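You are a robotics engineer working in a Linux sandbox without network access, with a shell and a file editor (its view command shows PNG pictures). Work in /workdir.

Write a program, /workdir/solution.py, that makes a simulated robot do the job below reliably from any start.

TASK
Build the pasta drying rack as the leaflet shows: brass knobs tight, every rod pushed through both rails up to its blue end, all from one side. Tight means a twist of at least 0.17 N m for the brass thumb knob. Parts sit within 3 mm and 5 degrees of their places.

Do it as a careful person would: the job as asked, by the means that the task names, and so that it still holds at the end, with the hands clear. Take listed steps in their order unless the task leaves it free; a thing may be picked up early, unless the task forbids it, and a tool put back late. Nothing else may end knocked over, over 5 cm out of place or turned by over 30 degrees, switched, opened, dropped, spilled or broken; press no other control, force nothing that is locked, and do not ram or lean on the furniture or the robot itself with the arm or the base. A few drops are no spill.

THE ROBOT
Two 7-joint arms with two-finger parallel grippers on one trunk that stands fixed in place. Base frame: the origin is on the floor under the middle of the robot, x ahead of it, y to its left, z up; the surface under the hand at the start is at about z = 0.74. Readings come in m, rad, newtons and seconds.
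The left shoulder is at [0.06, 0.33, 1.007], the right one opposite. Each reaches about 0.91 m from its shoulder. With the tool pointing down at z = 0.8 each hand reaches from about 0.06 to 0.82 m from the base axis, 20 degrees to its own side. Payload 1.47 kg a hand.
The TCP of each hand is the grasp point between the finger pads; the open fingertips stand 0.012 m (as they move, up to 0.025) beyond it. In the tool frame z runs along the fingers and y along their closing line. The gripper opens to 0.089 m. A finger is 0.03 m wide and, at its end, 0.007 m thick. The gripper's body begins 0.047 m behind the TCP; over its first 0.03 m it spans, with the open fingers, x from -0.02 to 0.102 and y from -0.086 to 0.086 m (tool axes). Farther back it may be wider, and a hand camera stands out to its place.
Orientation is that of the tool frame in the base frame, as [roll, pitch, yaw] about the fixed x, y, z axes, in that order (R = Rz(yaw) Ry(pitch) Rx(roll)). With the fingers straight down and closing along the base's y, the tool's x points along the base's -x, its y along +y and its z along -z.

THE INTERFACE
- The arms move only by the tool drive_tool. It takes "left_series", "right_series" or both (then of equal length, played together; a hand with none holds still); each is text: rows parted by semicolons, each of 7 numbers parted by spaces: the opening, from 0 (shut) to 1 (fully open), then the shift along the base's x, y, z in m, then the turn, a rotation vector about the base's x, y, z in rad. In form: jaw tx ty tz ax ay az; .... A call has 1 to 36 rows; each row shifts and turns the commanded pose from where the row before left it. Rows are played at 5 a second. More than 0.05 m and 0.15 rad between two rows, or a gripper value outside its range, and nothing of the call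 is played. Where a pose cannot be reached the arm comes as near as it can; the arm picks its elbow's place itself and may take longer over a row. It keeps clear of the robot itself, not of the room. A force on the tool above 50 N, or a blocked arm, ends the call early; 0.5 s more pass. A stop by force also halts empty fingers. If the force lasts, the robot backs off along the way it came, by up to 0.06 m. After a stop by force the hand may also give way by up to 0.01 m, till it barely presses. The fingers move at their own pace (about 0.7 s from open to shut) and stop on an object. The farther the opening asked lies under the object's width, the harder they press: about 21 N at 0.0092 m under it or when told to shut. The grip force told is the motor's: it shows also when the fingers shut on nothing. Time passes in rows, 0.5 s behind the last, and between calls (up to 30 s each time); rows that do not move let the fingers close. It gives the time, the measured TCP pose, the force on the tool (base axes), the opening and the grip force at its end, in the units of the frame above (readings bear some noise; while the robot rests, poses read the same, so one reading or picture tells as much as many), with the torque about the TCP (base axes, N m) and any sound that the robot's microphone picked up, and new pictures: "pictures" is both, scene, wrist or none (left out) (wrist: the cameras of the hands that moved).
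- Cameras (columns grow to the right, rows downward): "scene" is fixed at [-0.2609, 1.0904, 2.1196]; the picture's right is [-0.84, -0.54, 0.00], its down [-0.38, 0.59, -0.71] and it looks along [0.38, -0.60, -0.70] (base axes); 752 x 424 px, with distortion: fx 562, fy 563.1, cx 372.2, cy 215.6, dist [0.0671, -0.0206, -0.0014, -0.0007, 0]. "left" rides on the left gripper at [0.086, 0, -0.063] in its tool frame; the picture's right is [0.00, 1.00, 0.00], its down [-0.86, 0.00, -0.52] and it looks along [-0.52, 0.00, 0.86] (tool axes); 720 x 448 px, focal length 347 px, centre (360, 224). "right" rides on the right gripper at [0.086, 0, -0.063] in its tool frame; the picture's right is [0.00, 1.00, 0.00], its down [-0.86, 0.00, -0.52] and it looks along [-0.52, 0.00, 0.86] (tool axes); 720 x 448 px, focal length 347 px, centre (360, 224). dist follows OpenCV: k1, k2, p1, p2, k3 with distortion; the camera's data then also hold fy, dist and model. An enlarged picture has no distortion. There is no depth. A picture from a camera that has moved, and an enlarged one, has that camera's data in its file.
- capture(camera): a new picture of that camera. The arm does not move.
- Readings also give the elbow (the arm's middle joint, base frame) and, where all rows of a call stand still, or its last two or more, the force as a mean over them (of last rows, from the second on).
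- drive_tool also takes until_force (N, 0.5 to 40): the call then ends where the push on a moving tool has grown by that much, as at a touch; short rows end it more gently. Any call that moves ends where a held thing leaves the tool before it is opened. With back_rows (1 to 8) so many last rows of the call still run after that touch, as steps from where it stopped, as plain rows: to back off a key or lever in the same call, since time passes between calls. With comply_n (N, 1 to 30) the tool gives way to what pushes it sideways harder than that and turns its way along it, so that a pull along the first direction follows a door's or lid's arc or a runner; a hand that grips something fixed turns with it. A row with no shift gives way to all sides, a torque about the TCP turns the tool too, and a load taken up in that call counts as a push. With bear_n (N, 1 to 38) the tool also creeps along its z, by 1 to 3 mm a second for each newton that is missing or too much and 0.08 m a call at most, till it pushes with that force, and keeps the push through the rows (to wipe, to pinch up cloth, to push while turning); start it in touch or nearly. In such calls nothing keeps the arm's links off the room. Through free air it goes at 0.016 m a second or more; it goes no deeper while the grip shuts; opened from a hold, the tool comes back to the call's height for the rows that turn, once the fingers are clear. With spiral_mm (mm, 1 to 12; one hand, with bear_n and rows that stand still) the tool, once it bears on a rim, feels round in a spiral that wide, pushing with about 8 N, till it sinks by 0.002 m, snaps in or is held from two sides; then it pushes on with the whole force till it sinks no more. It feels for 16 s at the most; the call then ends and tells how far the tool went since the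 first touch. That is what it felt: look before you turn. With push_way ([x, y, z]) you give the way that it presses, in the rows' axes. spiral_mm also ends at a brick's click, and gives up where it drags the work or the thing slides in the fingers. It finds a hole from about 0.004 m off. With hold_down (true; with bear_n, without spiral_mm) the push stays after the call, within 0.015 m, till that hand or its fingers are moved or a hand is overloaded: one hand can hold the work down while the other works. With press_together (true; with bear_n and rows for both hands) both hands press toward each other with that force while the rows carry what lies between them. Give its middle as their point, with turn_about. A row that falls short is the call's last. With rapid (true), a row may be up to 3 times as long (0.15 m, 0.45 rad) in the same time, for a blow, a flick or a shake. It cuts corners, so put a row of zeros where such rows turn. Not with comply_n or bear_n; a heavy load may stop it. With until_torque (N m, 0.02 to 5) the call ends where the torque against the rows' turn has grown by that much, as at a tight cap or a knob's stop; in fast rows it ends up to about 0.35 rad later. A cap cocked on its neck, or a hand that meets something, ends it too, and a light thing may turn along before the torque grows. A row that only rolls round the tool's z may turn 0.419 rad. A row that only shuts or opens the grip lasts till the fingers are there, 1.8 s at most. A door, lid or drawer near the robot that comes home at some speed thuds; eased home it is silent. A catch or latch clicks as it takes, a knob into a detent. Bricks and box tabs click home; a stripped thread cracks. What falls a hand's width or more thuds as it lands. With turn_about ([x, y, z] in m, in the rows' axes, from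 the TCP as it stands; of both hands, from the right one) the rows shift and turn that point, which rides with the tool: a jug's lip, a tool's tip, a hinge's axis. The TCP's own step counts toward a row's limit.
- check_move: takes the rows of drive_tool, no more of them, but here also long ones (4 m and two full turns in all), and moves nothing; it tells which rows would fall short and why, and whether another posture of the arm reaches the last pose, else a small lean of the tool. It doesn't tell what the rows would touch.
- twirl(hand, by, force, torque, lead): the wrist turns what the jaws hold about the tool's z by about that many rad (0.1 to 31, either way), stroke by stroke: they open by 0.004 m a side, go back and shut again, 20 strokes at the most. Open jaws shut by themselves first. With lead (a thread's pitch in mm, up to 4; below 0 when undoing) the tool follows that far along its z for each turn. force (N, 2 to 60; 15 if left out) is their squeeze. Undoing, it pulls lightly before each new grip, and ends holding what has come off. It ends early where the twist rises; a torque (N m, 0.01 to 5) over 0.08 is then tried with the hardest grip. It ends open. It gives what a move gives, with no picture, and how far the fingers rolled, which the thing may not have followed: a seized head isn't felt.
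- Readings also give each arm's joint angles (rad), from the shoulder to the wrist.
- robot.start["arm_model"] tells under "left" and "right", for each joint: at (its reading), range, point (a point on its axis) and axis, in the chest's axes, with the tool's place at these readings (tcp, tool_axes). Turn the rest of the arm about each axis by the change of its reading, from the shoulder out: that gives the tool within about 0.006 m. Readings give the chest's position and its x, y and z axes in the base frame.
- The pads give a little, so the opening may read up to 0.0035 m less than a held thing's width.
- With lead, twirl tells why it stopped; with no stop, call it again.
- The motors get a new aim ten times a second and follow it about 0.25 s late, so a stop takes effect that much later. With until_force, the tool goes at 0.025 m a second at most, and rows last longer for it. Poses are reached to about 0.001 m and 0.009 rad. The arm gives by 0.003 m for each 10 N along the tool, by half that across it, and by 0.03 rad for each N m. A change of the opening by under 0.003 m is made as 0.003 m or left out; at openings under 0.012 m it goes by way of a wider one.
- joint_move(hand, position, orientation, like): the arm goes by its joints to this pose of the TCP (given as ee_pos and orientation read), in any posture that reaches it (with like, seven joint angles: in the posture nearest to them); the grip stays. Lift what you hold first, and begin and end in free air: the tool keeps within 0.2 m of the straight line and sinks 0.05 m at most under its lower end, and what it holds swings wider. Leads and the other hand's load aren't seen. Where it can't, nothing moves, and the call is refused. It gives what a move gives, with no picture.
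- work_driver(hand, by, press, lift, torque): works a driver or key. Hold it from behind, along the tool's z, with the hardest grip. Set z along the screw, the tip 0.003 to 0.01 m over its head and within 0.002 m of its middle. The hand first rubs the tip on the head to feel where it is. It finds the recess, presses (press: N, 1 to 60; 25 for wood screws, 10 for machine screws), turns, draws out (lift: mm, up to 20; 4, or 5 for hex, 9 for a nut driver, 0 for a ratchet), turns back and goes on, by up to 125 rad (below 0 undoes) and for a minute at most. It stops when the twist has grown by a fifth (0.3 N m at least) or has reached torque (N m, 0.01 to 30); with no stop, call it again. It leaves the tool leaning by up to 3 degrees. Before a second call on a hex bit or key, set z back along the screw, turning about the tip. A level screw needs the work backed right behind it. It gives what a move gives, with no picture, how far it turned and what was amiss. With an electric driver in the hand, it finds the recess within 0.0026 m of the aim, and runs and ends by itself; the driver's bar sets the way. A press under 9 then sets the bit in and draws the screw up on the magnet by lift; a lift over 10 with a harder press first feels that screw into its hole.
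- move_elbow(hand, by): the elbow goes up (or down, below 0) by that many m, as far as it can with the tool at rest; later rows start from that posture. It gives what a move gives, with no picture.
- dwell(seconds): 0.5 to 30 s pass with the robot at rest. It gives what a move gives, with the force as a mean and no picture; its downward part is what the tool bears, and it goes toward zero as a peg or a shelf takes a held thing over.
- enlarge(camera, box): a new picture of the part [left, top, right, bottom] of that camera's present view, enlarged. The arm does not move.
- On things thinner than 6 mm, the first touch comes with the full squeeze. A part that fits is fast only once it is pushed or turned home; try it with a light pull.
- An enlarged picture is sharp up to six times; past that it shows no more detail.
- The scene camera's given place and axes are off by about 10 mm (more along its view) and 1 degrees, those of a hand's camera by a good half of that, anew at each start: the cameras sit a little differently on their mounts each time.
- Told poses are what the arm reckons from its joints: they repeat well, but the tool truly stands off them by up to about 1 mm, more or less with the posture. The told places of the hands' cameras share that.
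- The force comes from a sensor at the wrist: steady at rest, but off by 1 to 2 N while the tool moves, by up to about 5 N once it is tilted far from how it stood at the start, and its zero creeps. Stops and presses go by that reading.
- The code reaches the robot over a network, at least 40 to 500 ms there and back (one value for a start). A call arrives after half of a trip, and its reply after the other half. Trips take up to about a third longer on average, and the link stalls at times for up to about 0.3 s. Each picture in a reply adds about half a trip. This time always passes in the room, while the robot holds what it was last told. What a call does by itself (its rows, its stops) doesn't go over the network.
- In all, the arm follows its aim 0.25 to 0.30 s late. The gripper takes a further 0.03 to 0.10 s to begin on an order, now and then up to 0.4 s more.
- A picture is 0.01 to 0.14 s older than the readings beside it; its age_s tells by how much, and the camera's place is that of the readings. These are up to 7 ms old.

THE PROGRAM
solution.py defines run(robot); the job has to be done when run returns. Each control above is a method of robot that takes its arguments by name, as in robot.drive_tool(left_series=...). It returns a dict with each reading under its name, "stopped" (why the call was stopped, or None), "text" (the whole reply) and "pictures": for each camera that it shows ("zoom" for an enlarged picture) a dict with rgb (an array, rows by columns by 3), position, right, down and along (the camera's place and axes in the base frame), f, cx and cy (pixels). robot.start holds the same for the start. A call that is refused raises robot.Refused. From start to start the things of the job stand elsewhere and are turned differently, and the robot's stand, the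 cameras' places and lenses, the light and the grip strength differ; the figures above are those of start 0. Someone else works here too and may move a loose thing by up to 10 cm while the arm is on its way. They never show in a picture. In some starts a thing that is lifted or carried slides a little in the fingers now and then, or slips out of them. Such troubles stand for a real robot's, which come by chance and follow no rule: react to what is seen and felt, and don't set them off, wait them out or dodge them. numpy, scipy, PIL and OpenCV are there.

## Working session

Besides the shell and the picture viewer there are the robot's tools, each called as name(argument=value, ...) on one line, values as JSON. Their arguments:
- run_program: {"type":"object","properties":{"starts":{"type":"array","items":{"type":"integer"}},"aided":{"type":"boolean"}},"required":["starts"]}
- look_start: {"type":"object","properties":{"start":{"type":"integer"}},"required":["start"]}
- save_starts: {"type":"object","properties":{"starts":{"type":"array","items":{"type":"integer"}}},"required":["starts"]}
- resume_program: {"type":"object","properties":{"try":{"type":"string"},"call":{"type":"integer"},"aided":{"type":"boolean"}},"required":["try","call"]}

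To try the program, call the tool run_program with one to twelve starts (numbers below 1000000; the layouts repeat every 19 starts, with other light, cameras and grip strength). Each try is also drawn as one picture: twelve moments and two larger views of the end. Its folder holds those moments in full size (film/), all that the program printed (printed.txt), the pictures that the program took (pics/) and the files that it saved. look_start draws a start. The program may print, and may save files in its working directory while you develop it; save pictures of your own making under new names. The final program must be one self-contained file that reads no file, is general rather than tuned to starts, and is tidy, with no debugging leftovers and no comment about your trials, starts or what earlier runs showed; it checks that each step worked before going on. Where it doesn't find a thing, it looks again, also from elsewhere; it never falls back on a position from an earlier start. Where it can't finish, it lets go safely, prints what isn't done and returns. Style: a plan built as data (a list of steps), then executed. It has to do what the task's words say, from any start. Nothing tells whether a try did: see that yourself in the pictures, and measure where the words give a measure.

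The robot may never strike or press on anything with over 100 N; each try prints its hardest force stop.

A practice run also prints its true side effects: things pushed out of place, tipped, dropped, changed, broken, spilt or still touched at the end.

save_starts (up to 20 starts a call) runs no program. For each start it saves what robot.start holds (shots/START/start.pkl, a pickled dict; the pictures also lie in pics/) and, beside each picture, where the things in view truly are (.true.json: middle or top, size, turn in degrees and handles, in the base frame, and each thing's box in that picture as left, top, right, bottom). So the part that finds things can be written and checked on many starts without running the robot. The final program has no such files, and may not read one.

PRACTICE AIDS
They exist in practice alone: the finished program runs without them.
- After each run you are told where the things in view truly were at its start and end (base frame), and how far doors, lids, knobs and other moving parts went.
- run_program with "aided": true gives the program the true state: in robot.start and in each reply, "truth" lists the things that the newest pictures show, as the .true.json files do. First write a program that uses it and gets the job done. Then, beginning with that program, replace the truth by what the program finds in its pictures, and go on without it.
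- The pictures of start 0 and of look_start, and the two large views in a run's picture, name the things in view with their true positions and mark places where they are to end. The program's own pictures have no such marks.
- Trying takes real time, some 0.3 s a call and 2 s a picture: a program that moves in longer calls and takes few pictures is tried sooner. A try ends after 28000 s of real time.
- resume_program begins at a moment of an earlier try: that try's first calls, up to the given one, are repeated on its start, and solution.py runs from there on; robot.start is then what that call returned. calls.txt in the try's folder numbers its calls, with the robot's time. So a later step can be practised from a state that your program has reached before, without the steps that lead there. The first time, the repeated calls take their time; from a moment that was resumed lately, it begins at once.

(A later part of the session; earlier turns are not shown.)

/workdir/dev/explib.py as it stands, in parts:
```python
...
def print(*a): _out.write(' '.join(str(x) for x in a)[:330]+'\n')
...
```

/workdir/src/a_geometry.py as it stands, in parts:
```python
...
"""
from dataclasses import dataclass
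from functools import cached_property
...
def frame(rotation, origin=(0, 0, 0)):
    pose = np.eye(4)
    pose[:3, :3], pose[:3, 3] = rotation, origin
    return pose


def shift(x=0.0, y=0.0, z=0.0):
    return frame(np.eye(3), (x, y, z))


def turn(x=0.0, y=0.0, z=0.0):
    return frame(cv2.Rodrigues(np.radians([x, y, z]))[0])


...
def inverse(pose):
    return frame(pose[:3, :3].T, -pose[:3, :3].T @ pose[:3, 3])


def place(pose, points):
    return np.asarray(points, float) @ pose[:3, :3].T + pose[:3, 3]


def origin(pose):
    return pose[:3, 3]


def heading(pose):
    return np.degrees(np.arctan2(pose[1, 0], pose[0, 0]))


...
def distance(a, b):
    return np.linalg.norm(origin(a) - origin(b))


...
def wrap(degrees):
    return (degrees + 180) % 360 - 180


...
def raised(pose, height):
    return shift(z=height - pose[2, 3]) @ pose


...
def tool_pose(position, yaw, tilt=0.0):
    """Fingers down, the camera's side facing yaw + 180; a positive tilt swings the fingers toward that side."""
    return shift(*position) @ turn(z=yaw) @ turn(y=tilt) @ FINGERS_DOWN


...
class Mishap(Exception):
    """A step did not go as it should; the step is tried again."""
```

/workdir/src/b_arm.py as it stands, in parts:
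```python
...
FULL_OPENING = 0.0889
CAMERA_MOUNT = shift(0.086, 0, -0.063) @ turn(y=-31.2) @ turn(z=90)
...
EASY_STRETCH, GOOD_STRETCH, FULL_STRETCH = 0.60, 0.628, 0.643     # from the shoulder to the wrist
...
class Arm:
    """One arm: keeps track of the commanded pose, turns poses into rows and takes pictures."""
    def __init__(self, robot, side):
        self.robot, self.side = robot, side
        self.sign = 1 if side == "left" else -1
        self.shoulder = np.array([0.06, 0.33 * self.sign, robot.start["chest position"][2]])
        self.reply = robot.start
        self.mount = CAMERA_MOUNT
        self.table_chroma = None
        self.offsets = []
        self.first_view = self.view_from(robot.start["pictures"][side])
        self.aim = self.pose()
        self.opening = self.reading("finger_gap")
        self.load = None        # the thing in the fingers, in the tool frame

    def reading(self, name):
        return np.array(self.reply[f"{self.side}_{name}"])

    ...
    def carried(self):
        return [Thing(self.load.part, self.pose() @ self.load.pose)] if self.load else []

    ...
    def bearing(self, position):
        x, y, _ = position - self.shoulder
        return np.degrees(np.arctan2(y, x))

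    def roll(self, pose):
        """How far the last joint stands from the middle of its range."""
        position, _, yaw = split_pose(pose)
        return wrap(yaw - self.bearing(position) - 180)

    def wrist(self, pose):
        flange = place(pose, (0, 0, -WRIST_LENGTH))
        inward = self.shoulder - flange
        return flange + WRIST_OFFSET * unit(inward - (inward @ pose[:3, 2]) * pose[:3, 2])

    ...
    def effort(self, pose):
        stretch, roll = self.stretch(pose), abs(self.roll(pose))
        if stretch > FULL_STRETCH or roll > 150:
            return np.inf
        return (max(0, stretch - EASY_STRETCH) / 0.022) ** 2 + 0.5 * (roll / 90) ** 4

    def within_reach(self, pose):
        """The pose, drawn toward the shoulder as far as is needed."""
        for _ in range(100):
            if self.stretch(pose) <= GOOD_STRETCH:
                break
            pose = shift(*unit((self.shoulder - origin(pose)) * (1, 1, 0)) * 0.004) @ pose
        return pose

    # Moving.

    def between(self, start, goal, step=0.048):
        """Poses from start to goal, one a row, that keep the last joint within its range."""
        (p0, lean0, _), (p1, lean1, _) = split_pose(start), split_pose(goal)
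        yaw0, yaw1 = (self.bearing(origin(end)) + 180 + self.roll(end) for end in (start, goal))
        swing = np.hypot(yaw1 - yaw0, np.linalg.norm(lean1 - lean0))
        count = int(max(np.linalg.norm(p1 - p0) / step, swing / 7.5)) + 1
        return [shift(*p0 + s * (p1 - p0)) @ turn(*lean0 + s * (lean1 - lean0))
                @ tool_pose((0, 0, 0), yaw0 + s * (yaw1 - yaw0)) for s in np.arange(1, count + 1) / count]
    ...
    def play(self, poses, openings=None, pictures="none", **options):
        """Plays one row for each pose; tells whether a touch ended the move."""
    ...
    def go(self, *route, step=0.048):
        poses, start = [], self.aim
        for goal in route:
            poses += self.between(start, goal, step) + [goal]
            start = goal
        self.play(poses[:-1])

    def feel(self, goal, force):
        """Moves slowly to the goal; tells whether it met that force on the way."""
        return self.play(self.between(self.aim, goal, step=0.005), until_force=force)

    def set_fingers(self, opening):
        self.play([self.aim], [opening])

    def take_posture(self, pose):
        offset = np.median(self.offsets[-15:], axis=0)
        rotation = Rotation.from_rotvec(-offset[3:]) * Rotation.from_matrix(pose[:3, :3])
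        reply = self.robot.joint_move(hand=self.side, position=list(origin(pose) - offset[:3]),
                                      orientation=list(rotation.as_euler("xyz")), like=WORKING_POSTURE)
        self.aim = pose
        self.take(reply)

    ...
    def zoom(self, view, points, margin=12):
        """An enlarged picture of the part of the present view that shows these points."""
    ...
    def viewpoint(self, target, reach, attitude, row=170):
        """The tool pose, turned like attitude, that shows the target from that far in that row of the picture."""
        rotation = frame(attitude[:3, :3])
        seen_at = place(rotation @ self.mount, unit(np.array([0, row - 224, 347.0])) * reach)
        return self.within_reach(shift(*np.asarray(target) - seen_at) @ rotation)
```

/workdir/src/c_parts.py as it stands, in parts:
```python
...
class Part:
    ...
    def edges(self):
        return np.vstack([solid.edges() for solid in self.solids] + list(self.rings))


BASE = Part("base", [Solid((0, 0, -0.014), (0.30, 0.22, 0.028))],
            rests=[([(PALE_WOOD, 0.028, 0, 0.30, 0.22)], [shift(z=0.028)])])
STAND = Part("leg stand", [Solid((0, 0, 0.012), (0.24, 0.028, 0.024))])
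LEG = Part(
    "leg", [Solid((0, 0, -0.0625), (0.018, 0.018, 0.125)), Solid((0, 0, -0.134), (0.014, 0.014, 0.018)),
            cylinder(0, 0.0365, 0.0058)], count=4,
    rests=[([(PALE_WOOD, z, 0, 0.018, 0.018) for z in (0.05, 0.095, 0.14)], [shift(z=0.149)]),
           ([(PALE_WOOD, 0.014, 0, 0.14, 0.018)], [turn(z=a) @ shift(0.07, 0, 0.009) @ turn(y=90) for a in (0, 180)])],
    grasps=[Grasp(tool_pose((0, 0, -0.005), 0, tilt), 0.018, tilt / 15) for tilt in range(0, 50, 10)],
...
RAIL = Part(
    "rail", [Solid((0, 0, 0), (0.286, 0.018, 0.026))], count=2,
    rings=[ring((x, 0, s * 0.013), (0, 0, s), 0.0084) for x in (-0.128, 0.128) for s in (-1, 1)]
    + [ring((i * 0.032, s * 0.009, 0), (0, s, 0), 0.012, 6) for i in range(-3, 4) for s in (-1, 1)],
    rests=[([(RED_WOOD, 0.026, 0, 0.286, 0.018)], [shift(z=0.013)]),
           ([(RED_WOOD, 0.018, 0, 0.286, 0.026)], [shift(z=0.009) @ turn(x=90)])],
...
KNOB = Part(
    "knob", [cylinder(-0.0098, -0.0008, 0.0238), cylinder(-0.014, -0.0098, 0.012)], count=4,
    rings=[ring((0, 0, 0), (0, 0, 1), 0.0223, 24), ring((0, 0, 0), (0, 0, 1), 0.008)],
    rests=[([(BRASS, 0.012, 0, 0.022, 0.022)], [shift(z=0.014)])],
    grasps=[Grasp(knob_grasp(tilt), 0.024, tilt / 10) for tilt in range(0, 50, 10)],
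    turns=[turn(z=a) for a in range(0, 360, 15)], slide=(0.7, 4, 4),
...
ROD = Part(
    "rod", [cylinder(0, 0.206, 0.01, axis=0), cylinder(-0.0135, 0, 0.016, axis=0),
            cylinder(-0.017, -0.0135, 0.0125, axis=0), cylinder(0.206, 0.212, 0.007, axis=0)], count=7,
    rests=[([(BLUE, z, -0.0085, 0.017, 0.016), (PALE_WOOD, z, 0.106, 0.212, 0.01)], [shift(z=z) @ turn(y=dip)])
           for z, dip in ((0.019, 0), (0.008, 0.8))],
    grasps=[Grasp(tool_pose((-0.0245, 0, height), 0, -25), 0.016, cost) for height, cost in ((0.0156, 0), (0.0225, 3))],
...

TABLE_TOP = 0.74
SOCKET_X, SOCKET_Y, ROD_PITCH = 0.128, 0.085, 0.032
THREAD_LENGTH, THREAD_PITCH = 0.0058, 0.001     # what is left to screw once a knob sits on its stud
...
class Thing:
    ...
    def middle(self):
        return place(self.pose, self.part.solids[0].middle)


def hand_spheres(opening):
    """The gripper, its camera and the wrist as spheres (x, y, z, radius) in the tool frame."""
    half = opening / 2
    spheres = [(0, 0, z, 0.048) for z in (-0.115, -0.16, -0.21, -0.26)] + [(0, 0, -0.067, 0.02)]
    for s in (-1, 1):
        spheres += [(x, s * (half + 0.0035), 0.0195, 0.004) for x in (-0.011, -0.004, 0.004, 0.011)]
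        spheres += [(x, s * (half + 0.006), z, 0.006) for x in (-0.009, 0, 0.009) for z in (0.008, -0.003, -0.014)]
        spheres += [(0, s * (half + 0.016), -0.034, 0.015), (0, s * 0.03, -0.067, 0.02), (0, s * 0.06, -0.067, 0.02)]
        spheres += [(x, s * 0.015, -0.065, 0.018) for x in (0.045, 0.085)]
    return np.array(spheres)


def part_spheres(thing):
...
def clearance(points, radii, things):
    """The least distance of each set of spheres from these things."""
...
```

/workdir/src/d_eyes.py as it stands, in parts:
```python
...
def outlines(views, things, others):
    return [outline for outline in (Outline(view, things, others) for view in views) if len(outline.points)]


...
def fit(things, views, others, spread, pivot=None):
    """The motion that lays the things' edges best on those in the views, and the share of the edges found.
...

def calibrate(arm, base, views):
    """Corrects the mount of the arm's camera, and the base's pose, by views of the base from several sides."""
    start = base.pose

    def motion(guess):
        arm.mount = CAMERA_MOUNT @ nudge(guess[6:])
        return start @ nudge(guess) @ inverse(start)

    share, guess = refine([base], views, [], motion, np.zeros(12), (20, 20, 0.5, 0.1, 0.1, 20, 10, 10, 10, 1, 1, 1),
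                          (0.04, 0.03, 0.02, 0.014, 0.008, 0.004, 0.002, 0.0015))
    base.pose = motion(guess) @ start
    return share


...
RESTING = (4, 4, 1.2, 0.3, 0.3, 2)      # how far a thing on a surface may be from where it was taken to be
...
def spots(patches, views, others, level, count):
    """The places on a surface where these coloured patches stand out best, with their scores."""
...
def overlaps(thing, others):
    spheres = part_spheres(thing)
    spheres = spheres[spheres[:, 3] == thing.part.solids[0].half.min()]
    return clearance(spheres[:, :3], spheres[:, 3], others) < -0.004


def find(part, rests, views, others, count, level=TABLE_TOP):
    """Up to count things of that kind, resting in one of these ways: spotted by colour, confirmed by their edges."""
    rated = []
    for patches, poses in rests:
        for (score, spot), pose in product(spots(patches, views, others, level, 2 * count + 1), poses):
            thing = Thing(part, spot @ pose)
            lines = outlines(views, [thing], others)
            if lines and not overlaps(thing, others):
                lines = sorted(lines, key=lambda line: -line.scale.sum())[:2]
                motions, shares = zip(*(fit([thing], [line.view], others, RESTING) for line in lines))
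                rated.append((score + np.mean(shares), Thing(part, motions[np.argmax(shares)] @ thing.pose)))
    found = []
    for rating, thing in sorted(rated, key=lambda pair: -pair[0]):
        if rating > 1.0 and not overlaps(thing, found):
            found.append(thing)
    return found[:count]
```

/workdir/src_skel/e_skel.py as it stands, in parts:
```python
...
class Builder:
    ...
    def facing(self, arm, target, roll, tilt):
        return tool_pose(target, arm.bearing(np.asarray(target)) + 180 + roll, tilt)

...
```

View /tmp/m.png

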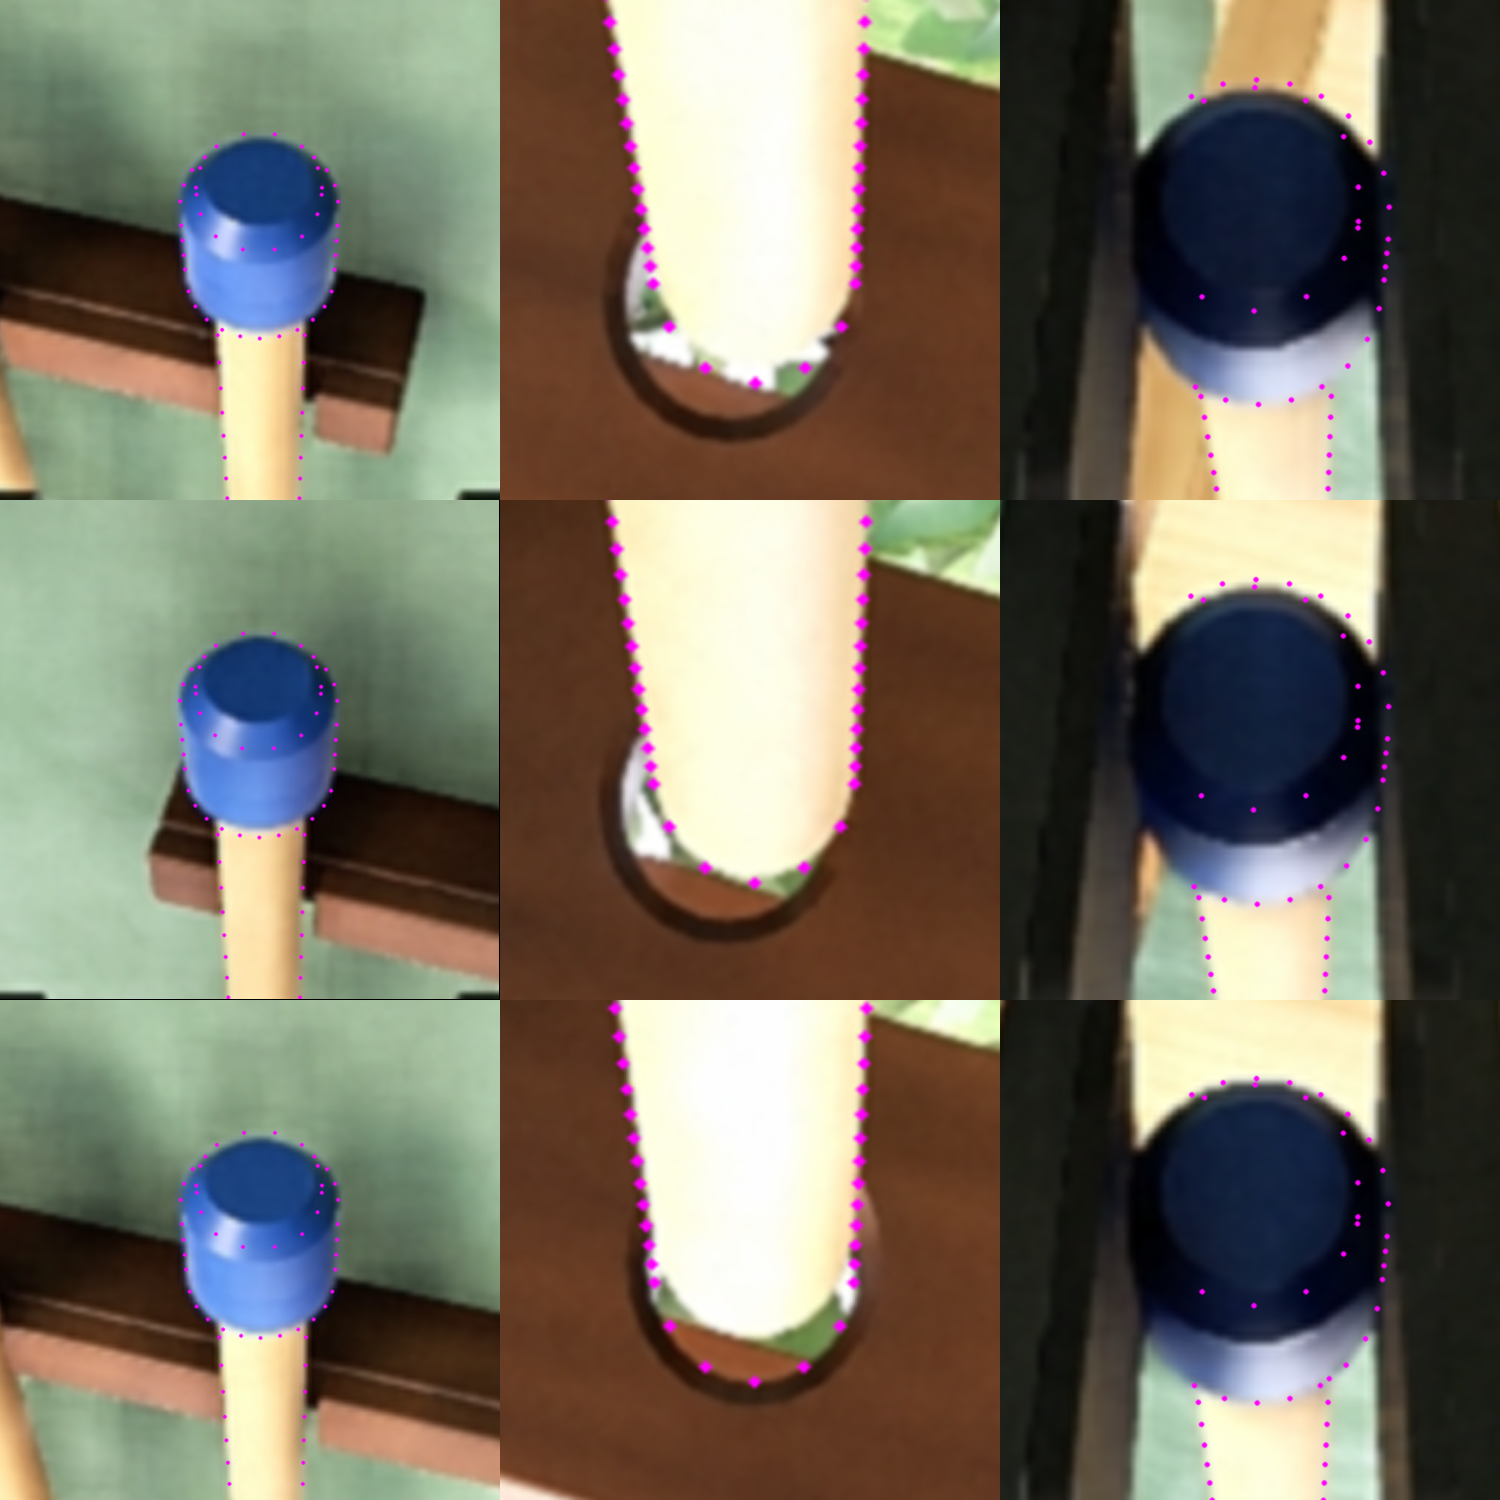

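```bash
cd /workdir; cat > src/e_build.py <<'EOF'


# ---------------------------------------------------------------- the job

CORNERS = [(1, -1), (1, 1), (-1, -1), (-1, 1)]
HOLES = range(3, -4, -1)
CUBE = np.array(list(product((-1, 1), repeat=3)))
SEARCH = [(0, 0), (0, 0), (1, 0), (-1, 0), (0, 1), (0, -1), (2, 0), (-2, 0)]    # in steps of a part's play
TOUCH = 4.5             # N
STROKE = 240            # of the wrist, while a knob runs down its thread
TIGHT = 0.26            # N m, with a margin over the 0.17 asked for

# Viewpoints as roll, tilt and distance of the camera; and as arm, place from the base's middle and roll.
CALIBRATION_VIEWS = [(0, 35, 0.38), (-110, 10, 0.34), (-40, -5, 0.30), (40, 25, 0.28), (110, 10, 0.34)]
SURVEY_VIEWS = [("right", 0, -0.02, -40), ("right", 0.02, -0.30, 0), ("right", 0, -0.30, -80),
                ("left", 0, 0.02, 50), ("left", -0.10, 0.20, 30), ("left", 0.16, 0.24, 0),
                ("left", 0.12, 0.46, -30), ("left", -0.10, 0.46, -30)]


@dataclass
class Hold:
    """How a thing is to be handled: the arm, the grasp, and how the thing is turned in its seat."""
    arm: Arm
    thing: Thing
    grasp: Grasp
    twist: np.ndarray

    def tool(self, back=0.0):
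        return self.thing.pose @ self.grasp.pose @ shift(z=-back)


class Builder:
    def __init__(self, robot):
        self.robot = robot
        self.arms = {side: Arm(robot, side) for side in ("right", "left")}
        self.base = None        # the pose of the base's top
        self.middle = None      # of the place of work
        self.mounted = {}       # poses in the base's frame, by part and slot
        self.loose, self.fixtures = [], []
        self.source = None      # where the thing in the hand was taken from
        self.surveys = 0

    def rack(self, without=None):
        return [Thing(BASE, self.base)] + [Thing(job[0], self.base @ pose)
                                           for job, pose in self.mounted.items() if job != without]

    def obstacles(self, without=None):
        return self.rack(without) + self.fixtures + [thing for thing in self.loose if thing is not without]

    # Getting about.

    def travel(self, arm, goal):
        """Goes to the goal by the lowest route that keeps clear of everything."""
        things = self.obstacles() if self.base is not None else []
        for height in np.arange(min(arm.aim[2, 3], goal[2, 3]), 1.2, 0.02):
            ends = [arm.within_reach(raised(end, height)) if end[2, 3] < height else end for end in (arm.aim, goal)]
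            poses = ends[:1] + arm.between(*ends, step=0.012)
            room = clearance(*arm.body(poses, arm.opening), things)
            wanted = [[room[i] + 0.25 * distance(pose, ends[i]) - 0.002 for pose in poses] for i in (0, -1)]
            if (room >= np.clip(np.min(wanted, axis=0), 0.004, 0.035 if arm.load else 0.025)).all():
                break
        arm.go(*[end for end in ends if end is not arm.aim and end is not goal], goal)

    def park(self, arm):
        if distance(arm.aim, arm.rest) > 0.01:
            self.travel(arm, arm.rest)

    def use(self, arm):
        for other in self.arms.values():
            if other is not arm:
                self.park(other)
        return arm

    def look_at(self, arm, target, roll, tilt, reach):
        self.travel(self.use(arm), arm.viewpoint(target, reach, arm.facing(target, roll, tilt)))
        return arm.look()

    def get_ready(self):
        for arm in self.arms.values():
            arm.go(raised(arm.aim, 1.10))
            arm.take_posture(arm.rest)

    # Finding things.

    def spot_base(self, views):
        """Takes the base's pose roughly from its colour; tells whether these views show it."""
        for score, pose in spots(BASE.rests[0][0], views, [], TABLE_TOP, 1):
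            if score > 0.4:
                self.base = raised(pose, BASE_TOP)
                return True
        return False

    def find_base(self):
        views = [arm.first_view for arm in self.arms.values()]
        for arm, ahead in product(self.arms.values(), (0.45, 0.65, 0.3)):
            if self.spot_base(views):
                self.middle = raised(self.base, TABLE_TOP)[:3, 3]
                return
            views = [self.look_at(arm, (ahead, 0.05 * arm.sign, TABLE_TOP), 0, 30, 0.45)]
        raise Mishap("the base is not to be seen")

    def calibrate(self, side):
        arm = self.arms[side]
        views = [self.look_at(arm, origin(self.base), roll * arm.sign, tilt, reach)
                 for roll, tilt, reach in CALIBRATION_VIEWS]
        self.spot_base(views)
        base = Thing(BASE, self.base)
        if calibrate(arm, base, views) < 0.7:
            arm.mount = CAMERA_MOUNT
            raise Mishap(f"the {side} camera's views of the base don't agree")
        self.base = base.pose

    def track_rack(self, view, without=None):
        """Corrects the rack's pose by a view; tells whether it still stands about where it stood."""
        self.base = shift(*origin(self.base)[:2], BASE_TOP) @ turn(z=heading(self.base))
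        rack = self.rack(without)
        found = locate(rack, [view], view.arm.carried() + self.loose, (3, 3, 1, 0.2, 0.2, 1))
        self.base = rack[0].pose
        return found

    def find_rack(self, arm):
        """Looks at the rack from above, and searches for it if it has been moved."""
        for roll in (0, 50, -50):
            view = self.look_at(arm, origin(self.base), roll, 25, 0.42)
            if self.track_rack(view) or self.spot_base([view]) and self.track_rack(view):
                return
        raise Mishap("the rack is not to be seen")

    def survey(self):
        """Finds all loose parts anew; each round of views is taken from other sides than the last."""
        views, wanted = [], {part: part.count - sum(job[0] is part for job in self.mounted)
                             for part in (ROD, LEG, RAIL, KNOB)}
        for _ in range(2):
            aside = (0, 45, -45)[self.surveys % 3]
            self.surveys += 1
            views += [self.look_at(self.arms[side], self.middle + (x, y, 0), np.clip(roll + aside, -110, 110), 25, 0.42)
                      for side, x, y, roll in SURVEY_VIEWS]
            if not any(self.track_rack(view) for view in views[-5:]):
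                self.find_rack(self.arms["left"])
            self.loose = []
            for part, count in wanted.items():
                self.loose += find(part, views, self.obstacles(), count)
                if part is LEG and not self.fixtures:
                    self.fixtures = leg_stand([thing for thing in self.loose if thing.part is LEG])
            if len(self.loose) == sum(wanted.values()):
                break

    # Setting the base where both arms can work on it.

    def draw_in(self):
        for _ in range(3):
            pull = self.pull_needed()
            if pull < 0.006:
                return
            arm, hook = self.plan_hook()
            arm.opening = FULL_OPENING
            self.travel(self.use(arm), shift(z=0.04) @ hook)
            if not self.track_rack(arm.look()):
                raise Mishap("the base is not where it was")
            if arm.feel(hook, 6):
                raise Mishap("there is no room behind the base")
            arm.go(shift(x=-pull - 0.011) @ hook, step=0.008)
            arm.go(shift(x=0.008) @ arm.aim, shift(x=0.008, z=0.05) @ arm.aim)
            self.base = shift(x=-pull) @ self.base
            self.find_rack(arm)

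    def pull_needed(self):
        """How far the base has to come for an upright hand to reach each knob, as far as there is room."""
        studs = [origin(raised(self.base @ seat(KNOB, corner), 0.97)) for corner in CORNERS]
        edge = place(self.base, [(-0.15, y, -0.02) for y in np.linspace(-0.11, 0.11, 23)])
        for pull in np.arange(0, 0.2, 0.005):
            stretch = max(min(arm.stretch(tool_pose(stud - (pull, 0, 0), 0)) for arm in self.arms.values())
                          for stud in studs)
            if stretch <= GOOD_STRETCH or clearance(edge - (pull, 0, 0), 0, self.loose) < 0.025:
                break
        return pull

    def plan_hook(self):
        """The arm and the pose in which its open fingers stand behind the base's far edge."""
        aside, options = 0.015 - 0.15 * np.tan(np.radians(heading(self.base))), []
        for arm, tilt in product(self.arms.values(), range(0, 45, 5)):
            corner = (0.155 + 0.017 * np.tan(np.radians(tilt)), aside, -0.017)
            pose = self.base @ tool_pose(corner, 180, tilt) @ shift(x=0.015, z=-0.012)
            options.append((arm.effort(pose) + arm.effort(shift(z=0.04) @ pose) + tilt / 10, arm, pose))
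        return min(options, key=lambda option: option[0])[1:]

    # Taking a part.

    def plan_hold(self, things, job):
        """The easiest way to take one of these things and to bring it to its seat."""
        part, goal, options = job[0], self.base @ self.seat(job), []

        def ways(arm, grasp, poses, lead, others):
            found = []
            for pose in poses:
                tool = pose @ grasp.pose
                route = [tool @ shift(z=-back) for back in np.linspace(0, part.standoff, 4)]
                cost = arm.effort(tool) + arm.effort(route[-1]) + arm.effort(shift(*lead) @ tool) + arm.stretch(tool)
                if cost < np.inf:
                    points, radii = arm.body(route, grasp.width + 0.014)
                    room = clearance(points, radii, others).min()
                    if room > -0.002 and (points[..., 2] - radii).min() > TABLE_TOP:
                        found.append((cost + (max(0, 0.012 - room) / 0.004) ** 2, arm.roll(tool), pose))
            return found

        for arm, grasp in product(self.arms.values(), part.grasps):
            price = grasp.cost + (0 if (arm.side == "right") == (part is ROD) else 6)
            puts = ways(arm, grasp, goal @ part.turns, goal[:3, :3] @ part.hover, self.obstacles(job))
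            for thing in things if puts else ():
                others = self.obstacles(thing if thing in self.loose else job)
                for pick, put in product(ways(arm, grasp, thing.pose @ part.turns, (0, 0, 0.045), others), puts):
                    cost = price + pick[0] + put[0] + abs(pick[1] - put[1]) / 300
                    options.append((cost, arm, thing, grasp, pick[2], put[2]))
        if not options:
            raise Mishap(f"no {part.name} lies within reach")
        _, arm, thing, grasp, thing.pose, put = min(options, key=lambda option: option[0])
        return Hold(self.use(arm), thing, grasp, inverse(goal) @ put)

    def approach(self, hold):
        hold.arm.opening = hold.grasp.width + 0.014
        self.travel(hold.arm, hold.tool(hold.thing.part.standoff))
        return hold.arm.look()

    def inspect(self, thing, view, spread):
        before = thing.middle()
        if not locate([thing], [view], self.obstacles(thing), spread, frame(thing.pose[:3, :3], before)) \
                or np.linalg.norm(thing.middle() - before) > 0.01:
            raise Mishap(f"the {thing.part.name} is not where it was")

    def grip(self, hold):
        arm, part = hold.arm, hold.thing.part
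        if arm.feel([hold.tool()], 8):
            raise Mishap(f"the fingers met something beside the {part.name}")
        arm.set_fingers(0)
        if abs(arm.reading("finger_gap") - hold.grasp.width) > 0.003:
            raise Mishap(f"the {part.name} is not between the fingers")
        planned = inverse(hold.grasp.pose)
        off = origin(inverse(arm.pose()) @ hold.thing.pose) - origin(planned)
        arm.load = Thing(part, shift(off[0], 0, off[2]) @ planned)

    def fetch(self, job):
        part = job[0]
        hold = self.plan_hold([thing for thing in self.loose if thing.part is part], job)
        arm, thing, spread = hold.arm, hold.thing, np.array(RESTING)
        if part is RAIL:        # its ends show only from the side
            roll = wrap(arm.roll(hold.tool()) % 180 - 90)
            self.inspect(thing, self.look_at(arm, thing.middle(), roll, 25, 0.24), spread)
            spread[0] = 0.5
        self.inspect(thing, self.approach(hold), spread)
        self.grip(hold)
        self.loose.remove(thing)
        self.source = thing.pose
        arm.go(shift(z=0.045) @ arm.aim, step=0.015)
        return hold

    def release(self, arm, back):
        arm.load = None
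        arm.set_fingers(min(arm.reading("finger_gap") + 0.009, FULL_OPENING))
        arm.go(arm.within_reach(arm.aim @ shift(z=-back)), step=0.025)

    # Putting it in its place.

    @staticmethod
    def seat(job):
        """Where the part is let go: a knob on top of its thread, any other in its seat."""
        return shift(z=THREAD_LENGTH * (job[0] is KNOB)) @ seat(*job)

    def sight_seat(self, job, views):
        """The seat's pose. On top of the legs, which have some play, it is told by the parts right beside it."""
        goal = self.base @ self.seat(job)
        near = [thing for thing in self.rack(job) if thing.part in (LEG, RAIL)
                and job[0] in (KNOB, ROD) and clearance(origin(goal)[None], 0, [thing]) < 0.025]
        if near:
            others = views[0].arm.carried() + [Thing(key[0], self.base @ pose)
                                               for key, pose in self.mounted.items() if key[0] in (KNOB, ROD)]
            motion, share = fit(near, views, others, (1.2, 1.2, 0.4, 0.1, 0.1, 0.2), goal)
            goal = motion @ goal if share > FOUND else goal
        return goal

    def line_up(self, hold, job):
        """Hovers before the seat and measures both the part in the hand and the seat; gives the seat's pose."""
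        arm, part, goal = hold.arm, job[0], self.base @ self.seat(job)

        def hover():
            return goal @ shift(*part.hover) @ hold.twist @ inverse(arm.load.pose)

        for _ in range(4):
            self.travel(arm, hover())
            view = arm.look()
            held = Thing(part, view.tool @ arm.load.pose)
            ends = [place(held.pose, part.tip), place(goal @ hold.twist, part.tip - part.entry * np.array(part.way))]
            views = [view, arm.zoom(view, np.vstack([end + 0.012 * CUBE for end in ends]))]
            pivot = frame(held.pose[:3, :3], place(view.tool, (0, 0, 0.012)))
            level, down, pitch = part.slide
            if not locate([held], views, [], (level, 0.5, down, 0.3, pitch, 0.5), pivot):
                raise Mishap(f"the {part.name} sits badly in the fingers")
            arm.load.pose = inverse(view.tool) @ held.pose
            if not self.track_rack(view):
                self.find_rack(arm)
                goal = self.base @ self.seat(job)
                continue
            goal = self.sight_seat(job, views[1:])
            if distance(arm.aim, hover()) < 0.012:
                arm.aim = arm.pose()
                return goal
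        raise Mishap(f"the {part.name} can't be lined up")

    def push(self, arm, job, goal, start):
        """Pushes the part from that far before its seat till it meets something; tells whether it is home."""
        part, grasp = job[0], inverse(arm.load.pose)
        shorts = [short for i, short in enumerate(np.arange(start, -0.005, -0.002))
                  if short > start - 0.011 or short < 0.005 or i % 10 == 0]
        try:
            arm.feel([goal @ shift(*-short * np.array(part.way)) @ grasp for short in shorts], TOUCH)
        finally:
            self.mounted[job] = inverse(self.base) @ arm.carried()[0].pose
        return abs(shortfall(arm.carried()[0], goal)) < part.slack

    def insert(self, hold, job):
        arm, part, way = hold.arm, job[0], np.array(job[0].way)
        for steps in SEARCH:
            aside = part.play * (steps[0] * np.roll(way, 1) + steps[1] * np.roll(way, 2))
            goal = self.line_up(hold, job) @ hold.twist @ shift(*aside)
            before = [goal @ shift(*-(part.entry + gap) * way) @ inverse(arm.load.pose) for gap in (0.012, 0.005)]
            arm.go(*before)
            if self.push(arm, job, goal, part.entry + 0.003):
                return
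            del self.mounted[job]
            arm.go(before[0], step=0.02)
        raise Mishap(f"the {part.name} does not go in")

    def mount(self, part, slot):
        job, hold = (part, slot), None
        if job not in self.mounted:
            hold = self.fetch(job)
            self.insert(hold, job)
            self.release(hold.arm, part.standoff)
        self.settle(job, hold)

    def settle(self, job, hold):
        """Looks whether a part that was let go is home, and pushes it again if not."""
        part = job[0]
        for _ in range(3):
            thing = Thing(part, self.base @ self.mounted[job])
            hold = Hold(hold.arm, thing, hold.grasp, hold.twist) if hold else self.plan_hold([thing], job)
            view = self.approach(hold)
            if not self.track_rack(view, job):
                raise Mishap("the rack is not where it was")
            goal = self.sight_seat(job, [view]) @ hold.twist
            short = self.measure(job, goal, view)
            if short is None:
                del self.mounted[job]
                raise Mishap(f"the {part.name} is not in its place")
            thing.pose = goal @ shift(*-short * np.array(part.way))
            if short < part.slack:
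                self.mounted[job] = self.seat(job)
                return
            self.grip(hold)
            self.push(hold.arm, job, goal, short)
            self.release(hold.arm, part.standoff)
        raise Mishap(f"the {part.name} does not go home")

    def measure(self, job, goal, view):
        """How far short of the goal a mounted part is seen; None if it isn't there."""
        part, way = job[0], np.array(job[0].way)
        thing = Thing(part, goal @ shift(*-shortfall(Thing(part, self.base @ self.mounted[job]), goal) * way))
        if locate([thing], [view], self.rack(job), (*0.5 + 4 * np.abs(way), 0.4, 0.4, 0.4), thing.pose):
            return shortfall(thing, goal)

    # Screwing a knob down.

    def tighten(self, corner):
        job, opening = (KNOB, corner), 0.035
        top = place(self.base @ self.mounted[job], (0, 0, 0.03))
        arm = min(self.arms.values(), key=lambda a: max(a.stretch(tool_pose(top, 0)), 0.625 * (a.side == "right")))

        def look():
            self.travel(self.use(arm), arm.within_reach(shift(z=0.028) @ arm.facing(top, STROKE / 2)))
            view = arm.look()
            short = self.measure(job, self.sight_seat(job, [view]), view) if self.track_rack(view, job) else None
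            if short is None:
                raise Mishap("the knob is not on its stud")
            return place(self.sight_seat(job, [view]), (0, 0, short)), short + THREAD_LENGTH

        arm.opening = opening
        knob, left = look()
        pose = arm.facing(knob + (0, 0, 0.013), STROKE / 2)
        arm.go(shift(z=0.02) @ pose)
        if arm.feel([pose], 6):
            raise Mishap("the fingers met the knob")
        for _ in range(int(min(left - 0.0004, THREAD_LENGTH) / THREAD_PITCH * 360 / STROKE)):
            stroke = [arm.aim @ turn(z=roll) for roll in np.linspace(0, STROKE, 12)]
            if arm.play(stroke, [0] * 12, until_torque=0.1):
                break
            sunk = shift(z=-THREAD_PITCH * STROKE / 360)
            arm.play(stroke[-1:] + [sunk @ pose for pose in stroke[::-1]], [opening] * 13)
        tight = any(arm.twirl(12, TIGHT) for _ in range(4))
        self.mounted[job] = seat(*job)
        arm.go(arm.within_reach(shift(z=0.04) @ arm.aim), step=0.02)
        if not tight or look()[1] > KNOB.slack:
            raise Mishap("the knob is not tight on the rail")

    # Ending, and starting over.

    def finish(self):
        for arm in self.arms.values():
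            self.park(arm)

    def let_go(self):
        """Sets down what a hand still holds where it was taken, and draws the hands back."""
        for arm in self.arms.values():
            if arm.load and arm.reading("finger_gap") > 0.003:
                with suppress(Mishap):
                    pose = self.source @ inverse(arm.load.pose)
                    self.travel(arm, shift(z=0.045) @ pose)
                    arm.feel([shift(z=-0.02) @ pose], TOUCH)
            arm.load = None
            if distance(arm.aim, arm.rest) > 0.01:
                with suppress(Mishap):
                    self.release(arm, 0.05 * (arm.aim[2, 3] < 1.0))

    def attempt(self, step, *details):
        """Carries out one step, with fresh looks after each mishap; tells whether it was done."""
        for count in range(5):
            try:
                if count and self.surveys:
                    self.survey()
                step(self, *details)
                return True
            except (Mishap, self.robot.Refused) as mishap:
                print(f"Trouble in {step.__name__}: {mishap}")
                self.let_go()
        return False


PLAN = [
    ("raise the hands", Builder.get_ready),
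    ("find the base", Builder.find_base),
    *[(f"calibrate the {side} camera", Builder.calibrate, side) for side in ("left", "right")],
    ("find the parts", Builder.survey),
    ("bring the base within reach", Builder.draw_in),
    *[(f"leg {corner}", Builder.mount, LEG, corner) for corner in CORNERS],
    *[(f"rail {side}", Builder.mount, RAIL, side) for side in (-1, 1)],
    *[step for corner in CORNERS for step in ((f"knob {corner}", Builder.mount, KNOB, corner),
                                              (f"tighten knob {corner}", Builder.tighten, corner))],
    *[(f"rod {hole}", Builder.mount, ROD, hole) for hole in HOLES],
    *[(f"check rod {hole}", Builder.mount, ROD, hole) for hole in HOLES],
    ("clear the hands", Builder.finish),
]


def run(robot):
    builder = Builder(robot)
    for index, (_, *step) in enumerate(PLAN):
        if not builder.attempt(*step):
            builder.attempt(Builder.finish)
            print("Not done:", ", ".join(name for name, *_ in PLAN[index:-1]))
            return
    print("The rack is built.")
EOF
python3 - <<'EOF'
p='/workdir/src/a_geometry.py';s=open(p).read()
s=s.replace("from dataclasses import","from contextlib import suppress\nfrom dataclasses import")
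open(p,'w').write(s)

p='/workdir/src/b_arm.py';s=open(p).read()
s=s.replace("""        self.reply = robot.start
""","""        self.rest = tool_pose((0.36, 0.42 * self.sign, 1.09), 180)
        self.reply = robot.start
""")
s=s.replace("""    def roll(self, pose):""","""    def facing(self, position, roll, tilt=0.0):
        return tool_pose(position, self.bearing(position) + 180 + roll, tilt)

    def roll(self, pose):""")
s=s.replace("""    # Moving.
""","""    def body(self, poses, opening):
        \"\"\"The middles and radii of the spheres that stand for hand, load and wrist at each of these poses.\"\"\"
        spheres = np.vstack([hand_spheres(opening), *([part_spheres(self.load)] if self.load else [])])
        points = [np.vstack([place(pose, spheres[:, :3]), self.wrist(pose)]) for pose in poses]
        return np.array(points), np.r_[spheres[:, 3], 0.06]

    # Moving.
""")
a=s.index("    def feel(");b=s.index("    def set_fingers")
s=s[:a]+'''    def feel(self, route, force):
        """Moves slowly along the route; tells whether it met that force on the way."""
        poses = [pose for ends in zip([self.aim] + route, route) for pose in self.between(*ends, step=0.025)]
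        return self.play(poses, until_force=force)

    def twirl(self, radians, torque):
        """Turns what lies between the fingers; tells whether it met that torque."""
        self.reply = self.robot.twirl(hand=self.side, by=radians, force=20, torque=torque, lead=THREAD_PITCH * 1000)
        self.aim, self.opening = self.pose(), self.reading("finger_gap")
        return "torque" in str(self.reply["stopped"])

'''+s[b:]
open(p,'w').write(s)

p='/workdir/src/c_parts.py';s=open(p).read()
s=s.replace("TABLE_TOP = 0.74\n","TABLE_TOP, BASE_TOP = 0.74, 0.768\n")
s=s.replace('''def hand_spheres(opening):''','''def shortfall(thing, goal):
    """How far a thing still has to go along its way home."""
    return -place(inverse(goal), origin(thing.pose)) @ thing.part.way


def leg_stand(legs):
    """The stand, once a row of upright legs shows where it is."""
    row = np.array(sorted(tuple(origin(leg.pose)) for leg in legs if leg.pose[2, 2] > 0.9))
    if len(row) < LEG.count:
        return []
    x, y, _ = row[-1] - row[0]
    return [Thing(STAND, shift(*row.mean(axis=0)[:2], TABLE_TOP) @ turn(z=np.degrees(np.arctan2(y, x))))]


def hand_spheres(opening):''')
open(p,'w').write(s)

p='/workdir/src/d_eyes.py';s=open(p).read()
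s=s.replace('''def calibrate(arm''','''FOUND = 0.55        # the share of its edges by which a thing counts as seen


def locate(things, views, others, spread, pivot=None):
    """Moves the things, as one, to where the views show them; tells whether they do show them."""
    motion, share = fit(things, views, others, spread, pivot)
    for thing in things if share > FOUND else ():
        thing.pose = motion @ thing.pose
    return share > FOUND


def calibrate(arm''')
a=s.index("def find(")
s=s[:a]+'''def find(part, views, others, count, level=TABLE_TOP):
    """Up to count things of that kind at rest on a surface: spotted by colour, confirmed by their edges."""
    rated = []
    for rank, (patches, poses) in enumerate(part.rests if count else ()):
        for (score, spot), pose in product(spots(patches, views, others, level, count + 3), poses):
            thing = Thing(part, spot @ pose)
            lines = outlines(views, [thing], others)
            if lines and not overlaps(thing, others):
                lines = sorted(lines, key=lambda line: -line.scale.sum())[:2]
                motions, shares = zip(*(fit([thing], [line.view], others, RESTING) for line in lines))
                rated.append((score + np.mean(shares) - 0.1 * rank, Thing(part, motions[np.argmax(shares)] @ thing.pose)))
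    found = []
    for rating, thing in sorted(rated, key=lambda pair: -pair[0]):
        if rating > 0.85 and not overlaps(thing, found):
            found.append(thing)
    return found[:count]
'''
open(p,'w').write(s)
EOF
sed -i 's/arm.feel(hook, 6)/arm.feel([hook], 6)/' src/e_build.py; cat runs/013_start1/printed.txt | head -40; head -30 runs/013_start1/calls.txt
```

```text
1 1.1 s drive_tool
2 4.5 s joint_move
3 5.6 s drive_tool
4 8.8 s joint_move
5 10.8 s drive_tool
6 11.9 s drive_tool
7 15.7 s drive_tool
8 16.7 s drive_tool
9 19.6 s drive_tool
10 20.6 s drive_tool
11 23.6 s drive_tool
12 24.6 s drive_tool
13 27.5 s drive_tool
14 28.5 s drive_tool
15 31.4 s drive_tool
16 34.0 s drive_tool
17 35.0 s drive_tool
18 38.9 s drive_tool
19 39.9 s drive_tool
20 42.7 s drive_tool
21 43.8 s drive_tool
22 46.8 s drive_tool
23 47.8 s drive_tool
24 50.6 s drive_tool
25 51.7 s drive_tool
26 54.5 s drive_tool
27 55.6 s drive_tool
28 57.6 s drive_tool
29 58.6 s drive_tool
30 60.3 s drive_tool
```

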